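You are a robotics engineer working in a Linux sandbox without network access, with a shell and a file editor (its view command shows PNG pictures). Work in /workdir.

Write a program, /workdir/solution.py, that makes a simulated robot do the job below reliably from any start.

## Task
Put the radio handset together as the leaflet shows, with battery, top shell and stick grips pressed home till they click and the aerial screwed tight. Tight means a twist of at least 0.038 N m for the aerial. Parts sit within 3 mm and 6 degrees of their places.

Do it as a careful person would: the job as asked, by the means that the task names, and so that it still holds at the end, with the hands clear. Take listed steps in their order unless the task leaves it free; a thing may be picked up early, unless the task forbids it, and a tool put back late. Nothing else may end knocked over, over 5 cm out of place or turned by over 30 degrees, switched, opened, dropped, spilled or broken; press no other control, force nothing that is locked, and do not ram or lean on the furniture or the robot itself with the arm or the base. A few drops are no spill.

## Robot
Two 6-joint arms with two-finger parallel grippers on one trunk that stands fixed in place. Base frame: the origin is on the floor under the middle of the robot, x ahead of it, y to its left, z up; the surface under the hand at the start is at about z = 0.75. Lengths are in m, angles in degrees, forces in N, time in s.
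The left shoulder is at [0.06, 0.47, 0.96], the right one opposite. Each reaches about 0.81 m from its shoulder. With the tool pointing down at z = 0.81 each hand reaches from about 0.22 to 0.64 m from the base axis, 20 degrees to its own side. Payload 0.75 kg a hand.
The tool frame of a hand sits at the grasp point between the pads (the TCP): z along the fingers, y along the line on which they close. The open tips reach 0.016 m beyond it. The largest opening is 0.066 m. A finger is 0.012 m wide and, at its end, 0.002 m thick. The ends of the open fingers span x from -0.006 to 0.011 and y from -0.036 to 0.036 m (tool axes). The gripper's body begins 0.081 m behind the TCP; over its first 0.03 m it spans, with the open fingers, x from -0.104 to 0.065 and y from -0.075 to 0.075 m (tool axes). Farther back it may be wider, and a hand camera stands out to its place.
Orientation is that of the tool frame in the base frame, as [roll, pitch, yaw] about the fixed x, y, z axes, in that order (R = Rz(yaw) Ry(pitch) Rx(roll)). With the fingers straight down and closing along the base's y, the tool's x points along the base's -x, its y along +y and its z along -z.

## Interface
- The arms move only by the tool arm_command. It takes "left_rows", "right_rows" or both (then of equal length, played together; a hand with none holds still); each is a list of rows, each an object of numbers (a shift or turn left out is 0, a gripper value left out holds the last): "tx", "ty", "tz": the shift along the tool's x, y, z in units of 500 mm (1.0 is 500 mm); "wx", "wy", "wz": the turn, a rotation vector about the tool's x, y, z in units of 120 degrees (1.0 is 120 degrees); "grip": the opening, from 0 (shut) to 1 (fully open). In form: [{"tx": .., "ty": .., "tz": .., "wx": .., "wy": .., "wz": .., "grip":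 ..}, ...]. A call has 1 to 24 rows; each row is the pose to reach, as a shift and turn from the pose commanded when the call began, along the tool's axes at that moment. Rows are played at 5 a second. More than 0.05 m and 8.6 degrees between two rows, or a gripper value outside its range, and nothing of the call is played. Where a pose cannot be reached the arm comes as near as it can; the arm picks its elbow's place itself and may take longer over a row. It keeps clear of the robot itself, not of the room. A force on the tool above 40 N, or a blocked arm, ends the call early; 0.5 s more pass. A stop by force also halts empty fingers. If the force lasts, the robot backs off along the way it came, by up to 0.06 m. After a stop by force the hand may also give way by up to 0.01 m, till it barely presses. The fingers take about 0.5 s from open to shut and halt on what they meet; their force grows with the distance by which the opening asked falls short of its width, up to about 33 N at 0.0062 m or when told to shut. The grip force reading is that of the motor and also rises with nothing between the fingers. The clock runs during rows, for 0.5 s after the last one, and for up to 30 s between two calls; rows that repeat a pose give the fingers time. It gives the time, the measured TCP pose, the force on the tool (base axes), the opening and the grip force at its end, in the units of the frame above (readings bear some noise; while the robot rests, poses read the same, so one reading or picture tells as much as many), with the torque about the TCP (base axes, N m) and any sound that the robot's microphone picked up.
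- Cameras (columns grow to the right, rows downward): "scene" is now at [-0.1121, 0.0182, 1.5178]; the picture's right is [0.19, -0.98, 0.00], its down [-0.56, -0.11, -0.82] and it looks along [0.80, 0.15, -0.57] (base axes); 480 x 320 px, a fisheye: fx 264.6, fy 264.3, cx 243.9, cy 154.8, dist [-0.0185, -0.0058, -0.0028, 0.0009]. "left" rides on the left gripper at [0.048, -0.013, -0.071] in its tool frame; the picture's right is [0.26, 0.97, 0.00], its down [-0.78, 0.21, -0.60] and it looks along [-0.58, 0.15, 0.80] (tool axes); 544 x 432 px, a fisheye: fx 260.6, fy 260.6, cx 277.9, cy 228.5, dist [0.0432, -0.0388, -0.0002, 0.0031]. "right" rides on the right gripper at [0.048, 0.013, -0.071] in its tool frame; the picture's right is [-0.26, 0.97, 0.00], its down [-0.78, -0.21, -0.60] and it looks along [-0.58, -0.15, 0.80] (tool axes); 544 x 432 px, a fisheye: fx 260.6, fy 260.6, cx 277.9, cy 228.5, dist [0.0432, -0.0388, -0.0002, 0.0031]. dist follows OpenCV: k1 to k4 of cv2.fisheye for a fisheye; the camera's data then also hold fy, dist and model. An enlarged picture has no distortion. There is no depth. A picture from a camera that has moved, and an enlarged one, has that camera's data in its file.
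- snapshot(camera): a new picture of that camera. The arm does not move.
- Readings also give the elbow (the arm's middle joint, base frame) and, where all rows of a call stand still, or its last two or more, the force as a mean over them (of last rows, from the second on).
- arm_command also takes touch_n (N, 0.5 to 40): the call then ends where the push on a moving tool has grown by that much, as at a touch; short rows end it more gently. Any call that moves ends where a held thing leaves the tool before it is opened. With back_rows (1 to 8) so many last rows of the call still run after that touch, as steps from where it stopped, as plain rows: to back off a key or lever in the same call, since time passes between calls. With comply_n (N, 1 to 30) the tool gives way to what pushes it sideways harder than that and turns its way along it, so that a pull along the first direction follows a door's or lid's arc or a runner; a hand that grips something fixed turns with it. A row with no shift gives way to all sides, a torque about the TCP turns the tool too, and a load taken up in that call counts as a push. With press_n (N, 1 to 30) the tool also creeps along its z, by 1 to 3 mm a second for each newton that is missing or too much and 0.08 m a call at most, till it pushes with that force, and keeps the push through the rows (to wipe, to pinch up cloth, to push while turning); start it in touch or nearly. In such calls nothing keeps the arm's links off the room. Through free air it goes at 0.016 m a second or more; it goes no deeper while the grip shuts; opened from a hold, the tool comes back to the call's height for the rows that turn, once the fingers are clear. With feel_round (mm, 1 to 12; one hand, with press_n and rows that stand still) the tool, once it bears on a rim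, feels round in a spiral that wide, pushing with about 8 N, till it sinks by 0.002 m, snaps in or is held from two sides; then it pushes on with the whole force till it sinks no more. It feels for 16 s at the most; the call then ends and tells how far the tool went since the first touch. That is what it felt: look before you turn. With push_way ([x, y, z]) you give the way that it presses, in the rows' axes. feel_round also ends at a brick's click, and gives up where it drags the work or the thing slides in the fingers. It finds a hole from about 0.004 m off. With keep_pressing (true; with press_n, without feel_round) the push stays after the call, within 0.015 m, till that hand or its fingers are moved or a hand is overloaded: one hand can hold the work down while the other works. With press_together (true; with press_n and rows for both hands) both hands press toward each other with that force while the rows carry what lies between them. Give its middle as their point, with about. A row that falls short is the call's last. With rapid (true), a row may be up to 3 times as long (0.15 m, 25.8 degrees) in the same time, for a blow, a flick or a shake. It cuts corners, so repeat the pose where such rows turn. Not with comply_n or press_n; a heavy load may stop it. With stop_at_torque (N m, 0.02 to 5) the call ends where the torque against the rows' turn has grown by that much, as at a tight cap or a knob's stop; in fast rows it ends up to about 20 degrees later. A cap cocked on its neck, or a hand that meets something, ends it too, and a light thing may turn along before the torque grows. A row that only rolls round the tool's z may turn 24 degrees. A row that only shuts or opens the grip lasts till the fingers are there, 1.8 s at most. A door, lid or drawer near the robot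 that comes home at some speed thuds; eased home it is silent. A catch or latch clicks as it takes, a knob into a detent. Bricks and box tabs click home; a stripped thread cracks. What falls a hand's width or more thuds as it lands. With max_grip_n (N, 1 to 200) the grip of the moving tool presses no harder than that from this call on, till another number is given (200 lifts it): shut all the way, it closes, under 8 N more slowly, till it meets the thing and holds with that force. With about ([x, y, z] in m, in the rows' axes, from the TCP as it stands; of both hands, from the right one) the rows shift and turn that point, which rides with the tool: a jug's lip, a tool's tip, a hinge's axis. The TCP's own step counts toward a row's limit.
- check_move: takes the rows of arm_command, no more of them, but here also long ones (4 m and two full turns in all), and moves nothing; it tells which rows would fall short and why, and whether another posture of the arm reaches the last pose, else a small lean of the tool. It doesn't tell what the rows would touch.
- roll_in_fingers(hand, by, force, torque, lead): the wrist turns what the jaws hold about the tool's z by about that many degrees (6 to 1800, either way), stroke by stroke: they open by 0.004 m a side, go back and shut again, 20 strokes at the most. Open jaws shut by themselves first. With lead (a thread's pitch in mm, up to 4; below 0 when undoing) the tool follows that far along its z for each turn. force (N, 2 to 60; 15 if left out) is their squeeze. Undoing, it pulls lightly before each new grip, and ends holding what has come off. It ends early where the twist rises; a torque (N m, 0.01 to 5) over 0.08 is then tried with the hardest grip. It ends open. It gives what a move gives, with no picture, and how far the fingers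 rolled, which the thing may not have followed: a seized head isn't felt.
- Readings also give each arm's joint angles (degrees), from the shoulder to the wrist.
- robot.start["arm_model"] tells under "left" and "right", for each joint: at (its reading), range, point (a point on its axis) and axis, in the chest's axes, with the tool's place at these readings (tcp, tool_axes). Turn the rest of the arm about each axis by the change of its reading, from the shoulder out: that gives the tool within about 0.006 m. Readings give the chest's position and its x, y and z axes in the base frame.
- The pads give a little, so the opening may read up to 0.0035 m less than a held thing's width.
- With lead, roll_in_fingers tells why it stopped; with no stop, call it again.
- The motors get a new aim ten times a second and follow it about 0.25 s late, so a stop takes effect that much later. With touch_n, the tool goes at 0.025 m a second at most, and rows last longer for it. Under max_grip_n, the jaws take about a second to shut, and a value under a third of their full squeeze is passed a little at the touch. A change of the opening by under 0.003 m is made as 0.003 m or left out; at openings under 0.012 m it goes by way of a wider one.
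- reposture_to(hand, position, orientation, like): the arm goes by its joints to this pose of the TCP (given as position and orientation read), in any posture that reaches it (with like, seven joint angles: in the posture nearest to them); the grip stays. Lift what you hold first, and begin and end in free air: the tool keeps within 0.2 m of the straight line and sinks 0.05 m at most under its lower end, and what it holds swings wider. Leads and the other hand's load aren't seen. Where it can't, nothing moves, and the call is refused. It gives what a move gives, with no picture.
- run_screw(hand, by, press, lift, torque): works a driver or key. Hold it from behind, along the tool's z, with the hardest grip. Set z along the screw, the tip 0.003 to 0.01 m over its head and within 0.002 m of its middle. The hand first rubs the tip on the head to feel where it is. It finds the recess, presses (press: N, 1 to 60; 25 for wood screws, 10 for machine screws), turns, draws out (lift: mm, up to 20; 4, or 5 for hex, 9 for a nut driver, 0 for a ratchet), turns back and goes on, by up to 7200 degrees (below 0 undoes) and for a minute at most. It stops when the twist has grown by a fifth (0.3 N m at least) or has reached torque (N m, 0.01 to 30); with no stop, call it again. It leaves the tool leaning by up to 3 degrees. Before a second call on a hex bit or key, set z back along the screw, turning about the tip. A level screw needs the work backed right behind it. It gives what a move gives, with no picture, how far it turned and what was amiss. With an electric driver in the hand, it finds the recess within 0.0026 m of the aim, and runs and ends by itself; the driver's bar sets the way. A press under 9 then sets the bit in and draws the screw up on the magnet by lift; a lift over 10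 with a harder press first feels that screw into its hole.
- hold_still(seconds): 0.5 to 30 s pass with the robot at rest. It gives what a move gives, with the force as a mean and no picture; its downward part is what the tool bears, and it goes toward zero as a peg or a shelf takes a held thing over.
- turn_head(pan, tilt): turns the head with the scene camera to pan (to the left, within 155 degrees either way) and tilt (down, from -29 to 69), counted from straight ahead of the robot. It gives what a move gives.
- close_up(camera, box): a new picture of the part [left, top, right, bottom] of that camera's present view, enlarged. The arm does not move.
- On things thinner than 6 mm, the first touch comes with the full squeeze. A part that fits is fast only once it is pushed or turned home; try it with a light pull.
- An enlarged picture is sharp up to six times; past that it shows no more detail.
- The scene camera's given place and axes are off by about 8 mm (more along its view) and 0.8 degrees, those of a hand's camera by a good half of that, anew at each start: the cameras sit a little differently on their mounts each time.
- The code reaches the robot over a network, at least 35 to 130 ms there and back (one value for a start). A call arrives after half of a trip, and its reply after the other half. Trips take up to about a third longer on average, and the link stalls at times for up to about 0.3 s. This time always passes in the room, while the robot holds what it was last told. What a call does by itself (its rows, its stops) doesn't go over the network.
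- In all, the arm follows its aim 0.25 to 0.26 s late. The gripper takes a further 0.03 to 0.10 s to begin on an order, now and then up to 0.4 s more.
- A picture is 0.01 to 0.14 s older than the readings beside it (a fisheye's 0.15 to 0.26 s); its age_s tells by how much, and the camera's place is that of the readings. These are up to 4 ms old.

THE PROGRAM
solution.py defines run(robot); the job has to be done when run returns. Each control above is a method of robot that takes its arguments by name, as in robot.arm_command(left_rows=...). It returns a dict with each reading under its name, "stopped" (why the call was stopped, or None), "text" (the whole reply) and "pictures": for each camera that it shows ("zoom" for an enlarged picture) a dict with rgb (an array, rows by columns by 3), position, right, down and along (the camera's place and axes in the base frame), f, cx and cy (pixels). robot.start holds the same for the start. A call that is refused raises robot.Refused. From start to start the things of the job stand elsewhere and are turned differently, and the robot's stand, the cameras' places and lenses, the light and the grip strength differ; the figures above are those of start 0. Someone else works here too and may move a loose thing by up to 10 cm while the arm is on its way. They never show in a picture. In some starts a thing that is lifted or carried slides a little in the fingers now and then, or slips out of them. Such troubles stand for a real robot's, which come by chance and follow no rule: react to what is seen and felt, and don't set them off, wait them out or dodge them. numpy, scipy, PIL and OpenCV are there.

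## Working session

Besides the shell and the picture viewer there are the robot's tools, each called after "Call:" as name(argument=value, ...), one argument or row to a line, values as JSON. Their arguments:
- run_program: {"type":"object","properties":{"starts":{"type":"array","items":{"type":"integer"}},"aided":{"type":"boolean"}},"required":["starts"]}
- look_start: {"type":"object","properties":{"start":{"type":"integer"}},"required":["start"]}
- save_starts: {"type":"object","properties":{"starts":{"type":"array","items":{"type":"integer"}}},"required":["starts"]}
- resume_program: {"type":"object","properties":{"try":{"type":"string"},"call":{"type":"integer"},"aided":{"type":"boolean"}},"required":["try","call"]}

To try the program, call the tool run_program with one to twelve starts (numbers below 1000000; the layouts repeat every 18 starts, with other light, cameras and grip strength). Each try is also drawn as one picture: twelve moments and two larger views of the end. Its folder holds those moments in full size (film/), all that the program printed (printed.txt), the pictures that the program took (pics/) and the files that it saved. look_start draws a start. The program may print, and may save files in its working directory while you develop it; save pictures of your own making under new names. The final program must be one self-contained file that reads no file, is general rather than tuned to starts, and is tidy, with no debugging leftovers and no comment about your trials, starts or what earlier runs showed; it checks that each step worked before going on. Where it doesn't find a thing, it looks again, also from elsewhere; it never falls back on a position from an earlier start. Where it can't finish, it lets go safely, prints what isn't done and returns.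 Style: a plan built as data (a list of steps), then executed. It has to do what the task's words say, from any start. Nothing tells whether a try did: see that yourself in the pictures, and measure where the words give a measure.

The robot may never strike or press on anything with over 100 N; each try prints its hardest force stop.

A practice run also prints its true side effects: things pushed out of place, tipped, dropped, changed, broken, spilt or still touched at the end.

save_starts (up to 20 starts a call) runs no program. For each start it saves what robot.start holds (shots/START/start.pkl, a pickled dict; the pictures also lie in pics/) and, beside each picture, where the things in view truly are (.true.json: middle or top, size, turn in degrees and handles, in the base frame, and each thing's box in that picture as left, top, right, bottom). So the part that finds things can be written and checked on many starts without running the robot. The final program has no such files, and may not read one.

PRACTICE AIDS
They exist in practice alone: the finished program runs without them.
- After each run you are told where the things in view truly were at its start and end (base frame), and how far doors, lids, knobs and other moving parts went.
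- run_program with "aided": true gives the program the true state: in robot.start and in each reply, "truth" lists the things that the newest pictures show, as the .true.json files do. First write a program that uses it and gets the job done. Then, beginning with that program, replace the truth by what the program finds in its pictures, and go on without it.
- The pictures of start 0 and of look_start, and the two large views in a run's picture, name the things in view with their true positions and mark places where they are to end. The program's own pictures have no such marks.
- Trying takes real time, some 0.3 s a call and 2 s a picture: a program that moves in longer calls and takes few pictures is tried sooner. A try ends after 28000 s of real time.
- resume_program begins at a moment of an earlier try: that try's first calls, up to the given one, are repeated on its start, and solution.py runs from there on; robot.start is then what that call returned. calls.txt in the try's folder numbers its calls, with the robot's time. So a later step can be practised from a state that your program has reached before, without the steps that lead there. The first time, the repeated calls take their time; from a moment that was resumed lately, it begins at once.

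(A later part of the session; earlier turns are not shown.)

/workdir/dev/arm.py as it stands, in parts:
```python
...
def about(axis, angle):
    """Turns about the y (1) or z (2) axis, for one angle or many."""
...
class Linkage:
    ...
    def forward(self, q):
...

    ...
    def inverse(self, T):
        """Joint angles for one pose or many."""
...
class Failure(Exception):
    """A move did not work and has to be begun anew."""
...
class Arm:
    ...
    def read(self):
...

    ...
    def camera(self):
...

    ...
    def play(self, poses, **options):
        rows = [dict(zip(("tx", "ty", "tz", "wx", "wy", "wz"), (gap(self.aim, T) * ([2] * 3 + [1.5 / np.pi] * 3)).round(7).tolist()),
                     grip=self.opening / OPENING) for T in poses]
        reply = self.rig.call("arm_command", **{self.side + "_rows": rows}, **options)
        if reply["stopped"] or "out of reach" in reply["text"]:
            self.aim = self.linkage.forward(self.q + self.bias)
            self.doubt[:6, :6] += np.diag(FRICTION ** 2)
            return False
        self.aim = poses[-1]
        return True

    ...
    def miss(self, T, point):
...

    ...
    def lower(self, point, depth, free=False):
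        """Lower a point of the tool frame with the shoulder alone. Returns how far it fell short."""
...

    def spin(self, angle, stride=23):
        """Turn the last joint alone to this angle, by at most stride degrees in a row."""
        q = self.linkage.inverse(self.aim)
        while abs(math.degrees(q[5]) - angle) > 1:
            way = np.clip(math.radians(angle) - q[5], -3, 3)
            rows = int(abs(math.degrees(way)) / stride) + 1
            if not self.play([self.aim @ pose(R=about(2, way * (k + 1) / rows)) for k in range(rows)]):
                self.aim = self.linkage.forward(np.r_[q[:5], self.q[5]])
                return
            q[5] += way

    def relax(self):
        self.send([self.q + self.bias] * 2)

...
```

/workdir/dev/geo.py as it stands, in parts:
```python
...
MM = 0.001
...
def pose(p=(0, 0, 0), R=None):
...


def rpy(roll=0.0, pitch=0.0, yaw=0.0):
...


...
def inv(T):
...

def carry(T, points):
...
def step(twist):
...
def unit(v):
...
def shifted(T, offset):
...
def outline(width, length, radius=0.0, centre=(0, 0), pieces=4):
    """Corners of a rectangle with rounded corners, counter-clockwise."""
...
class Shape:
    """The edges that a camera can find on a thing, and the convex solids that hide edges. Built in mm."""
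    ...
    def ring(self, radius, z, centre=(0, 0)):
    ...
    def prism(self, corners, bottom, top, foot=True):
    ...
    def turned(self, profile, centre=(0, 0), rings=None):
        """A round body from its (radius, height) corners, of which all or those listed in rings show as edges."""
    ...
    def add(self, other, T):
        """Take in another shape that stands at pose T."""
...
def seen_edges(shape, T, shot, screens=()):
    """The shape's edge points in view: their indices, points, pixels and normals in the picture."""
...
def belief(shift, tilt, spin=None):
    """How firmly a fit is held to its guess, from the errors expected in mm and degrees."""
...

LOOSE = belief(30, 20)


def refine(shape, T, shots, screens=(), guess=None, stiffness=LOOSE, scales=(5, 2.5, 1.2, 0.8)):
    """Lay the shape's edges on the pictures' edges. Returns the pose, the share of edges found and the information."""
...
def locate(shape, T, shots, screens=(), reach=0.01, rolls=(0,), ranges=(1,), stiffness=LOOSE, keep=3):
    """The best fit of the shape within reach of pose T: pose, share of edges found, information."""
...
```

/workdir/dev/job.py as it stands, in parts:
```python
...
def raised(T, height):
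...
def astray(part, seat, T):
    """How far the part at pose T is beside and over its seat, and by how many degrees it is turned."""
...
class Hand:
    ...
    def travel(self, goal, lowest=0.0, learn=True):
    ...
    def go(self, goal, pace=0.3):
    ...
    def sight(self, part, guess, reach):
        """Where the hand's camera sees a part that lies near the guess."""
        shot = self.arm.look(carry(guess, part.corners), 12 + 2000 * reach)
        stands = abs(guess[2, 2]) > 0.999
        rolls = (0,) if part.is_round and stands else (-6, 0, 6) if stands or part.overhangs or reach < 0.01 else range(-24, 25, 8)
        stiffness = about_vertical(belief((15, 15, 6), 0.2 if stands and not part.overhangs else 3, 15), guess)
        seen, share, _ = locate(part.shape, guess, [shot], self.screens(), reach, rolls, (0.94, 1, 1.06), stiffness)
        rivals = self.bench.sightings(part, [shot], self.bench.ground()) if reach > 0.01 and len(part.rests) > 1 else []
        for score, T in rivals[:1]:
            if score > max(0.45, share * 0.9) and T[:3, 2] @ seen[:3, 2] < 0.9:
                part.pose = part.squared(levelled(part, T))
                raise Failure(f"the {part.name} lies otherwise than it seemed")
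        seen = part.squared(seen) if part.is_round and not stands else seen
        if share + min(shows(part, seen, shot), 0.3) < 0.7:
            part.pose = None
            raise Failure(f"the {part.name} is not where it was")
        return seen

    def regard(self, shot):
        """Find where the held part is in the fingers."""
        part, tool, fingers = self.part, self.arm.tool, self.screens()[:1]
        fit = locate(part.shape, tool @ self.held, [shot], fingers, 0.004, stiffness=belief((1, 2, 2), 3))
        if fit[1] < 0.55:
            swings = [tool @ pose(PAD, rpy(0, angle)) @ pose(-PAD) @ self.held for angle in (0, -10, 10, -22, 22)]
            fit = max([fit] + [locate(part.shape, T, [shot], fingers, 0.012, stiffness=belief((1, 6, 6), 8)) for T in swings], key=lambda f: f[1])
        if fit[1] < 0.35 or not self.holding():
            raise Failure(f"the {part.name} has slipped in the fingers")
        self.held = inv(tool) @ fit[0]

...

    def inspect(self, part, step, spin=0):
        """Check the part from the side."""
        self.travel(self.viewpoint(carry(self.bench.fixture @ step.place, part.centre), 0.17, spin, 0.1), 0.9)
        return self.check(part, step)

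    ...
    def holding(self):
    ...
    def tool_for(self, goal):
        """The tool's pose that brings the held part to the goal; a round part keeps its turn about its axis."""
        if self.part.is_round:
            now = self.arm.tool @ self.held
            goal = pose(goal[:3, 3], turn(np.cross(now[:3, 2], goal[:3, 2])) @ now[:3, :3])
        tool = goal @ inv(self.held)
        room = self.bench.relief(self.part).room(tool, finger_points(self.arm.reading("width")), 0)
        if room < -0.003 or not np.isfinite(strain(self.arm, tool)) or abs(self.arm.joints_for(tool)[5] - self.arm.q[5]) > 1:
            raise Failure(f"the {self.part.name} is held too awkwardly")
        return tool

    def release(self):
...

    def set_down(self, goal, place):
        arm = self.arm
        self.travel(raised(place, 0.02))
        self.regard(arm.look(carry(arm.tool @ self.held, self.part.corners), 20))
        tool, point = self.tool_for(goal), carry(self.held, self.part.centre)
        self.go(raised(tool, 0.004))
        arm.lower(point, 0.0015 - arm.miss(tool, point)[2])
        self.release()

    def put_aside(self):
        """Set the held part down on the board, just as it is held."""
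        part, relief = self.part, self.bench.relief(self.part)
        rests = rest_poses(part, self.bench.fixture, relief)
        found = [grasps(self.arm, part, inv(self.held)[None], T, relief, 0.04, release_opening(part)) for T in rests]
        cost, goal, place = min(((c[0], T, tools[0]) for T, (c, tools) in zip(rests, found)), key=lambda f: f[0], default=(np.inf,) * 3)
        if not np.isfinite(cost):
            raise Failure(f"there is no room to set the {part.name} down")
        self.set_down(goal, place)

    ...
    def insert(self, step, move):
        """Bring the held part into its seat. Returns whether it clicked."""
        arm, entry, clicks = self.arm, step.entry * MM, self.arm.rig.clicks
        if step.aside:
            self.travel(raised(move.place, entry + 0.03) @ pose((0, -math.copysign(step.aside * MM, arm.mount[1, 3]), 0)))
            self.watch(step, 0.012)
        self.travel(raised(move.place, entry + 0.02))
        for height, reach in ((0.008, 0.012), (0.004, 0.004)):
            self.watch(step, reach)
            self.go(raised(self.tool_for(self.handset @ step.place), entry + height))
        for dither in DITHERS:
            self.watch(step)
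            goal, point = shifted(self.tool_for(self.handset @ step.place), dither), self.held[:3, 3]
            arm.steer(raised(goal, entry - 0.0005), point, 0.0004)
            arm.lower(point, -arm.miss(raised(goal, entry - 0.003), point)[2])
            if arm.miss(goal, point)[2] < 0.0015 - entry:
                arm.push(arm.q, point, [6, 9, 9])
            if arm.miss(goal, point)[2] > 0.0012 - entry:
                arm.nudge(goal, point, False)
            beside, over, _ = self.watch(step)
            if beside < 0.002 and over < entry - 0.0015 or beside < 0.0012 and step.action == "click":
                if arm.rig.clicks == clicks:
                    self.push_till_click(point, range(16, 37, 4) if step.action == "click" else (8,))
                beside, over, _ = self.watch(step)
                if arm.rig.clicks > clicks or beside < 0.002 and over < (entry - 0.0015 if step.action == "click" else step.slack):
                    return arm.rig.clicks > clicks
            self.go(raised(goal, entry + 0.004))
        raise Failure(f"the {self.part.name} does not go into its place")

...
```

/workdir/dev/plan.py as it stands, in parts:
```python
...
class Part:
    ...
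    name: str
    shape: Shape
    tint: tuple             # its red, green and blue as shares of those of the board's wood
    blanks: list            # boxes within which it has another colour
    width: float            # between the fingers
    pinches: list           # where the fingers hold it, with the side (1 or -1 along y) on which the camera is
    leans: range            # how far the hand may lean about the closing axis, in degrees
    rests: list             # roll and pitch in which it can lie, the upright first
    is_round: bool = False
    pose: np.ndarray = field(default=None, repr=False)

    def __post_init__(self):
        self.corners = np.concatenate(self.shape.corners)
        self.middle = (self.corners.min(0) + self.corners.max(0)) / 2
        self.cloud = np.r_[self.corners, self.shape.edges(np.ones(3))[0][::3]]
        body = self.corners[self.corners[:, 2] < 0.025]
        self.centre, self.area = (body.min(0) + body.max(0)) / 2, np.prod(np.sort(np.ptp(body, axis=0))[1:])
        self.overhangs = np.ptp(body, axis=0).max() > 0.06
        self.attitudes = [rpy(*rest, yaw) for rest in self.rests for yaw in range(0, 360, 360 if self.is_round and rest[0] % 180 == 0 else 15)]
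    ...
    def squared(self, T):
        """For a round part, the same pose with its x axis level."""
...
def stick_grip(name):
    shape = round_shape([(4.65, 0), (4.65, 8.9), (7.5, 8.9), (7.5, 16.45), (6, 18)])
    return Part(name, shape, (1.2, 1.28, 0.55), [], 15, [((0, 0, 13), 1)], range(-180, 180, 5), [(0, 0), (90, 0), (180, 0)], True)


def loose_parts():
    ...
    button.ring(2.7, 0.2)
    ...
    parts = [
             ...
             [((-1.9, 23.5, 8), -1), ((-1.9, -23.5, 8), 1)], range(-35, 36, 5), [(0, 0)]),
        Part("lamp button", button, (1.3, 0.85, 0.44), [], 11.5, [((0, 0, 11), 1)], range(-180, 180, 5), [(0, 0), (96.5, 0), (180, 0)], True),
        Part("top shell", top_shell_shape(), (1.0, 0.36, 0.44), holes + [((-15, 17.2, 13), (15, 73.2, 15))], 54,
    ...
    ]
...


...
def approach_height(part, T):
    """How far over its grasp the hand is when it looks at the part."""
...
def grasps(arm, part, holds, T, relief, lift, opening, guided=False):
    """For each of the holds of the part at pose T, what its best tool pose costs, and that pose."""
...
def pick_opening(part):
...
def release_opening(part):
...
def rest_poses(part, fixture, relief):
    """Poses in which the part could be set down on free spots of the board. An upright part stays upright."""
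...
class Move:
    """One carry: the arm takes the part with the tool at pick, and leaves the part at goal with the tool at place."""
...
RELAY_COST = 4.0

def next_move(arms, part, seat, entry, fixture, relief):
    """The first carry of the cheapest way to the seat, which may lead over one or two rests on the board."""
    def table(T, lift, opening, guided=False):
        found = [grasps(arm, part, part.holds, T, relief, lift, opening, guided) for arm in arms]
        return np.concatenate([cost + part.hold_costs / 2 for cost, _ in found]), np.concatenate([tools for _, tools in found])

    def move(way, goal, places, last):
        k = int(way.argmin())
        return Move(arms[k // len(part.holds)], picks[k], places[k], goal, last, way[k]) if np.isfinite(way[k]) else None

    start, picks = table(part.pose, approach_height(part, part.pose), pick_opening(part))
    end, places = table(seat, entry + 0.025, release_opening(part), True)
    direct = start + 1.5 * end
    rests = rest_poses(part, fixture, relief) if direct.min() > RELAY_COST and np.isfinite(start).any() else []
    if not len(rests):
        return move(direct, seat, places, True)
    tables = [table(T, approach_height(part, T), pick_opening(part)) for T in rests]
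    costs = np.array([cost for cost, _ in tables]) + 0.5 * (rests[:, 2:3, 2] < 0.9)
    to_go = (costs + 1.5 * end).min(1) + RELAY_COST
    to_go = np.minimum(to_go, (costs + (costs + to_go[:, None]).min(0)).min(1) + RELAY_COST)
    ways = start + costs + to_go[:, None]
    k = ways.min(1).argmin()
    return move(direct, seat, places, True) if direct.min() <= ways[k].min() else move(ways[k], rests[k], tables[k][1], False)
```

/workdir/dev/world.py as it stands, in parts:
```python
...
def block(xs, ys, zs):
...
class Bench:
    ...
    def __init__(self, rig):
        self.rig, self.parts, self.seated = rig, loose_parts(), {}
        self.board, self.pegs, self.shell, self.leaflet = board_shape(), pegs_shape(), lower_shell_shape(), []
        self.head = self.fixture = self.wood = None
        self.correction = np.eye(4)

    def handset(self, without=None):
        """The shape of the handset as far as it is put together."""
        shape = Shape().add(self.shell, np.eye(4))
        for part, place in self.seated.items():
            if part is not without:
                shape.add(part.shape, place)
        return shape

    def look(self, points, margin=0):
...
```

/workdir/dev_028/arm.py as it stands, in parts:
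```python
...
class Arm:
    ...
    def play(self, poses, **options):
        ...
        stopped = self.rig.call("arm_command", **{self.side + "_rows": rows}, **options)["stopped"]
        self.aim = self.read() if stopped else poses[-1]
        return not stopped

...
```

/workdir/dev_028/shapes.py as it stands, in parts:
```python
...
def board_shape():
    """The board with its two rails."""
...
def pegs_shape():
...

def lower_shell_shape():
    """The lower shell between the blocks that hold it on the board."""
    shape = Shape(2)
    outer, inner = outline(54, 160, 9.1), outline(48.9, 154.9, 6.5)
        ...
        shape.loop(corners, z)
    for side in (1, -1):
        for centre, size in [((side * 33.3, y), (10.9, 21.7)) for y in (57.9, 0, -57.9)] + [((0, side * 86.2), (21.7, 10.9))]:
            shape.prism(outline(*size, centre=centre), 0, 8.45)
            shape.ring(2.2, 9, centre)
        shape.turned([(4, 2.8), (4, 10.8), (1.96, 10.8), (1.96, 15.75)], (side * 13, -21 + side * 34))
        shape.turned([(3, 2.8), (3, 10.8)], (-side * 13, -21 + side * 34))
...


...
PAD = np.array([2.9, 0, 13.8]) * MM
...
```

```bash
cd /workdir; for s in 19 21 29; do sed -n '/===== lay aerial/,/===== screw/p' runs/029_start$s/log.txt | grep -E "watch|CHECK|lower|push" | tail -5 | cut -c1-120; done; for s in 19 29; do grep CHECK runs/029_start$s/log.txt | tail -1; done; cd dev; python3 - <<'E'
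def sub(f,a,b):
    s=open(f).read(); assert s.count(a)==1,(f,a,s.count(a)); open(f,'w').write(s.replace(a,b))
sub('shapes.py','''def lower_shell_shape():
    """The lower shell between the blocks that hold it on the board."""
''','''def blocks_shape():
    """The blocks that hold the lower shell on the board, with a little play."""
    shape = Shape(2)
    for side in (1, -1):
        for centre, size in [((side * 33.3, y), (10.9, 21.7)) for y in (57.9, 0, -57.9)] + [((0, side * 86.2), (21.7, 10.9))]:
            shape.prism(outline(*size, centre=centre), 0, 8.45)
            shape.ring(2.2, 9, centre)
    return shape


def lower_shell_shape():
''')
sub('shapes.py','''    for side in (1, -1):
        for centre, size in [((side * 33.3, y), (10.9, 21.7)) for y in (57.9, 0, -57.9)] + [((0, side * 86.2), (21.7, 10.9))]:
            shape.prism(outline(*size, centre=centre), 0, 8.45)
            shape.ring(2.2, 9, centre)
        shape.turned([(4, 2.8)''','''    for side in (1, -1):
        shape.turned([(4, 2.8)''')
sub('world.py','''        self.board, self.pegs, self.shell, self.leaflet = board_shape(), pegs_shape(), lower_shell_shape(), []
''','''        self.board, self.pegs, self.blocks, self.shell, self.leaflet = board_shape(), pegs_shape(), blocks_shape(), lower_shell_shape(), []
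''')
sub('world.py','''    def handset(self, without=None):
        """The shape of the handset as far as it is put together."""
        shape = Shape().add(self.shell, np.eye(4))
        for part, place in self.seated.items():
            if part is not without:
                shape.add(part.shape, place)
        return shape
''','''    def handset(self, without=None, blocks=True):
        """The shape of the handset as far as it is put together."""
        shape = Shape().add(self.shell, np.eye(4))
        for part, place in self.seated.items():
            if part is not without:
                shape.add(part.shape, place)
        return shape.add(self.blocks, np.eye(4)) if blocks else shape
''')
sub('geo.py','''LOOSE = belief(30, 20)
''','''def across_sight(T, shot, shift):
    """A belief that lets a thing at pose T move across the line of sight alone, by about shift mm."""
    sight, stiffness = unit(carry(inv(T), shot.T[:3, 3])), belief(shift, 0.03)
    stiffness[:3, :3] += np.outer(sight, sight) / (0.03 * MM) ** 2
    return stiffness


def slid(T, eye, rise):
    """The pose moved along the line of sight, so that it rises by this much."""
    sight = eye - T[:3, 3]
    return shifted(T, sight * rise / sight[2])


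LOOSE = belief(30, 20)
''')
sub('arm.py','''            self.aim = self.linkage.forward(self.q + self.bias)
''','''            self.aim = self.read()
''')
s=open('arm.py').read()
a=s.index('    def spin('); b=s.index('    def relax(')
s=s[:a]+'''    def spin(self, angle, stride=23):
        """Turn the last joint alone to this angle, by at most stride degrees in a row. Returns whether it got there."""
        way = math.radians(angle) - self.linkage.inverse(self.aim)[5]
        rows = int(abs(math.degrees(way)) / stride) + 1
        poses = [self.aim @ pose(R=about(2, way * (k + 1) / rows)) for k in range(rows)]
        return all(self.play(poses[first:first + 24]) for first in range(0, rows, 24))

'''+s[b:]
open('arm.py','w').write(s)

# planner: a part that settles by itself need not be set down level
sub('plan.py','''    is_round: bool = False
    pose''','''    is_round: bool = False
    leeway: int = 0         # from how many steps of lean it tips into its rest by itself
    pose''')
sub('plan.py','''[(0, 0), (90, 0), (180, 0)], True)''','''[(0, 0), (90, 0), (180, 0)], True, 2)''')
sub('plan.py','''[(0, 0), (96.5, 0), (180, 0)], True),''','''[(0, 0), (96.5, 0), (180, 0)], True, 3),''')
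s=open('plan.py').read()
a=s.index('def next_move(')
s=s[:a]+'''def next_move(arms, part, seat, entry, fixture, relief):
    """The first carry of the cheapest way to the seat, which may lead over one or two rests on the board."""
    def table(T, lift, opening, guided=False):
        found = [grasps(arm, part, part.holds, T, relief, lift, opening, guided) for arm in arms]
        return np.concatenate([cost + part.hold_costs / 2 for cost, _ in found]), np.concatenate([tools for _, tools in found])

    def move(way, goal, places, last):
        k = int(way.argmin())
        return Move(arms[k // len(part.holds)], picks[k], places[k], goal, last, way[k]) if np.isfinite(way[k]) else None

    start, picks = table(part.pose, approach_height(part, part.pose), pick_opening(part))
    end, places = table(seat, entry + 0.025, release_opening(part), True)
    direct = start + 1.5 * end
    rests = rest_poses(part, fixture, relief) if direct.min() > RELAY_COST and np.isfinite(start).any() else []
    if not len(rests):
        return move(direct, seat, places, True)
    tables = [table(T, approach_height(part, T), pick_opening(part)) for T in rests]
    take = np.array([cost for cost, _ in tables]) + 0.5 * (rests[:, 2:3, 2] < 0.9)
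    tilts, index = np.arange(-part.leeway, part.leeway + 1), np.arange(len(start)).reshape(-1, len(part.leans))
    others = np.array([np.roll(index, tilt, 1).ravel() for tilt in tilts])
    tilted = take[:, others] + 0.05 * tilts[:, None] ** 2
    put = tilted.min(1)
    to_go = (take + 1.5 * end).min(1) + RELAY_COST
    to_go = np.minimum(to_go, (take + (put + to_go[:, None]).min(0)).min(1) + RELAY_COST)
    ways = start + put + to_go[:, None]
    k = ways.min(1).argmin()
    if direct.min() <= ways[k].min():
        return move(direct, seat, places, True)
    return move(ways[k], rests[k], tables[k][1][others[tilted[k].argmin(0), index.ravel()]], False)
'''
open('plan.py','w').write(s)

s=open('job.py').read()
a=s.index('    def regard('); b=s.index('    def inspect(')
s=s[:a]+'''    def regard(self, shots):
        """Find where the held part is in the fingers. A round part looks much the same nearer or farther, so it keeps its distance unless it has slid."""
        part, tool, fingers = self.part, self.arm.tool, self.screens()[:1]
        guess = tool @ self.held
        fit = locate(part.shape, guess, shots, fingers, 0.004, stiffness=belief((1, 2, 2), 3))
        if part.is_round:
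            steady = locate(part.shape, guess, shots, fingers, 0.002, stiffness=across_sight(guess, shots[0], 0.5))
            fit = steady if steady[1] > fit[1] - 0.1 else fit
        if fit[1] < (0.42 if part.is_round else 0.55):
            swings = [tool @ pose(PAD, rpy(0, angle)) @ pose(-PAD) @ self.held for angle in (0, -10, 10, -22, 22)]
            swung = max((locate(part.shape, T, shots, fingers, 0.012, stiffness=belief((1, 6, 6), 8)) for T in swings), key=lambda f: f[1])
            fit = swung if swung[1] > fit[1] + 0.08 else fit
        if fit[1] < 0.3 or not self.holding():
            raise Failure(f"the {part.name} has slipped in the fingers")
        self.held = inv(tool) @ fit[0]

    def find_handset(self, shot, screens, point, reach, without=None):
        """Update where the handset is, near a point of it, unless it is all but hidden. The shell has the last word, not its blocks."""
        bench, level = self.bench, self.bench.fixture[:3, :3]
        whole, shell = bench.handset(without), bench.handset(without, blocks=False)
        guess = pose(carry(self.handset, point) - level @ point, level)
        if len(seen_edges(whole, guess, shot, screens)[0]) < 100:
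            seen, share, _ = locate(whole, self.handset, [shot], screens, 0.002, stiffness=belief((1, 1, 0.3), 0.03, 0.1))
            self.handset = seen if share > 0.55 else self.handset
            return
        for reach in (reach, 0.02):
            seen = locate(whole, guess, [shot], screens, reach, stiffness=belief(5, 0.03, 0.5))[0]
            seen, share, _ = refine(whole, seen, [shot], screens, guess, belief(5, 0.7), (2.5, 1.2, 0.9))
            if share > 0.4:
                self.handset = refine(shell, seen, [shot], screens + [(bench.blocks, seen, 0)], seen, belief((0.5, 0.5, 0.05), 0.03, 0.3), (2, 1.2, 0.9))[0]
                return
        raise Failure("the hand's camera does not find the handset")

    def look_at_seat(self, part, step, T):
        """A picture of the seat and of the lower end of the part at pose T, and for a tall part another of all of it."""
        low = part.corners[:, 2] < 0.04
        around = carry(self.handset @ step.place, block((-0.04, 0.04), (-0.045, 0.045), (0,)))
        near = self.arm.look(np.r_[carry(T, part.corners[low]), around], 10)
        return [near] if low.all() else [near, self.arm.look(carry(T, part.corners), 10)]

    def watch(self, step, reach=0.003):
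        """Find the held part in the fingers and the handset under it. Returns how far astray the part is."""
        arm = self.arm
        shots = self.look_at_seat(self.part, step, arm.tool @ self.held)
        self.regard(shots)
        self.find_handset(shots[0], self.screens(), step.place[:3, 3], reach)
        return astray(self.part, self.handset @ step.place, arm.tool @ self.held)

    def check(self, part, step):
        """How far astray the part is that lies in or near its seat."""
        seat = self.handset @ step.place
        shots = self.look_at_seat(part, step, seat)
        self.find_handset(shots[0], self.screens() + [(part.shape, seat, 0.001)], step.place[:3, 3], 0.006, part)
        seat, screens = self.handset @ step.place, self.screens() + [(self.bench.handset(part), self.handset, -0.0005)]
        seen, share, _ = locate(part.shape, seat, shots, screens, 0.006, stiffness=belief((0.1, 0.1, 4) if part.is_round else 3, 3))
        return astray(part, seat, seen) if share > 0.35 else (np.inf,) * 3

'''+s[b:]
a=s.index('    def set_down('); b=s.index('    def put_aside(')
s=s[:a]+'''    def set_down(self, goal, place):
        """Lower the held part onto the board with the tool at place. It comes to rest at goal."""
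        arm, part = self.arm, self.part
        self.travel(raised(place, 0.02))
        self.regard([arm.look(carry(arm.tool @ self.held, part.corners), 20)])
        point = carry(self.held, part.centre)
        tool = raised(place, self.bench.fixture[2, 3] - carry(place @ self.held, part.corners)[:, 2].min())
        self.go(raised(tool, 0.004))
        arm.lower(point, 0.0015 - arm.miss(tool, point)[2])
        self.release()
        part.pose = goal

'''+s[b:]
s=s.replace('''            self.go(raised(goal, entry + 0.004))
        raise''','''            if self.part.is_round:
                self.held = inv(arm.tool) @ slid(arm.tool @ self.held, arm.camera[:3, 3], 0.7 * np.clip(entry - over, -0.003, 0.003))
            self.go(raised(self.tool_for(self.handset @ step.place), entry + 0.004))
        raise''')
s=s.replace('''        seen = part.squared(seen) if part.is_round and not stands else seen
''','''        if part.is_round and abs(part.pose[2, 3] - seen[2, 3]) < 0.005:
            seen = slid(seen if stands else part.squared(seen), shot.T[:3, 3], 0.6 * (part.pose[2, 3] - seen[2, 3]))
''')
open('job.py','w').write(s)
E
python3 t26.py | head -7
```

```text
 910.1     push 9 True [-0.8 -1.1 -3.1] F [2.2 2.4 3.7]
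 911.7   watch 160 0.79 0.65 find [  0.1   0.2  -0.5  -0.7  -0.9 135.2] in hand [-0.6 -0.4 48. ]
 914.9     push 8 True [ 0.1 -0.  -0.2] F [4.3 7.1 7.7]
 915.9   watch 162 0.79 0.66 find [  0.2   0.2  -0.5  -0.6  -1.  135.1] in hand [-0.6 -0.4 47.9]
 922.7   CHECK 0.2 -0.2 0.3 handset 0.70
 596.1     push 9 True [-0.6 -2.1 -2.9] F [4.3 7.1 3.9]
 597.7   watch 114 0.81 0.68 find [  0.6   0.6  -1.3  -0.2  -0.2 149.2] in hand [ 4.9 -0.5 49. ]
 601.4     push 8 True [-0.3 -0.3 -0.5] F [4.6 9.  6.1]
 602.4   watch 116 0.81 0.71 find [  0.7   0.6  -1.5   0.3  -0.  149.4] in hand [ 4.9 -0.4 49.2]
 610.0   CHECK 0.2 0.4 0.1 handset 0.76
 678.4     push 9 True [-2.8 -3.3 -4. ] F [-4.6 -4.8  4.5]
 680.1   watch 163 0.65 0.75 find [ -0.2   0.2  -0.6  -0.2  -0.1 148.2] in hand [13.5 -0.1 46.5]
 683.8     push 8 True [-0.2 -0.3 -0.8] F [8.1 9.9 7.2]
 684.9   watch 165 0.68 0.76 find [ -0.    0.3  -0.9  -0.8  -0.6 148.3] in hand [13.5 -0.3 46.6]
 692.2   CHECK 0.3 0.5 0.6 handset 0.72
1160.7   CHECK 0.2 1.1 0.1 handset 0.61
1483.8   CHECK 0.1 -0.7 0.4 handset 0.65
49 ([127.0, 82.0, -6.0], [96.0, 0.0, 102.0]) -> ([-69.0, 192.0, 8.0], [96.0, -0.0, 150.0]) False 13.0 direct inf 7.4s
52 ([-72.0, 195.0, 6.0], [96.0, 0.0, 150.0]) -> ([-69.0, 192.0, 8.0], [96.0, -0.0, 150.0]) False 13.0 direct inf 6.9s
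55 ([-96.0, 194.0, 7.0], [96.0, 0.0, 150.0]) -> ([-65.0, 200.0, -0.0], [0.0, 0.0, 0.0]) False 11.1 direct inf 7.5s
63 ([-96.0, 193.0, 7.0], [96.0, 0.0, 150.0]) -> ([-65.0, 200.0, -0.0], [0.0, 0.0, 0.0]) False 11.1 direct inf 7.3s
66 ([-96.0, 193.0, 7.0], [96.0, 0.0, 150.0]) -> ([-65.0, 200.0, -0.0], [0.0, 0.0, 0.0]) False 11.2 direct inf 7.3s
74 ([-97.0, 193.0, 6.0], [96.0, 0.0, 150.0]) -> ([-69.0, 192.0, 8.0], [96.0, -0.0, 150.0]) False 12.9 direct inf 7.2s
82 ([-97.0, 193.0, 7.0], [96.0, 0.0, 150.0]) -> ([-0.0, -21.0, 15.0], [0.0, 0.0, -0.0]) True 7.9 direct 7.9 7.2s
```

```bash
cd /workdir/dev; wc -l *.py | tail -50; cat b; cat l
```

```text
   269 arm.py
     8 build.py
    61 dbg.py
    52 dv.py
     5 dv2.py
     1 err1.py
    15 fits.py
   402 geo.py
    21 hs.py
   531 job.py
   181 job_old.py
   100 models.py
    15 mont.py
   252 plan.py
   153 shapes.py
    14 t16.py
    19 t17.py
    41 t18.py
    22 t19.py
    13 t20.py
    11 t21.py
     9 t22.py
     9 t23.py
     8 t24.py
    26 t25.py
    13 t26.py
    33 truth.py
   195 world.py
    19 x0.py
    18 x1.py
    23 x2.py
    23 x3.py
    71 x4.py
    13 zoomfit.py
  2646 total
#!/bin/sh
cd /workdir/dev; python3 build.py geo.py shapes.py arm.py plan.py world.py job.py "$@"; cd /tmp; python3 -c "exec(open('/workdir/solution.py').read())"
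#!/bin/sh
for d in /workdir/runs/$1*; do echo "## $d"; grep -E "${3:-FAILURE|TEXT|>> [^c]|Error|File|REAL}" $d/log.txt | grep -v -E "heard: snap$|arm_command stops so far" | cut -c1-130 | head -${2:-14}; done
```

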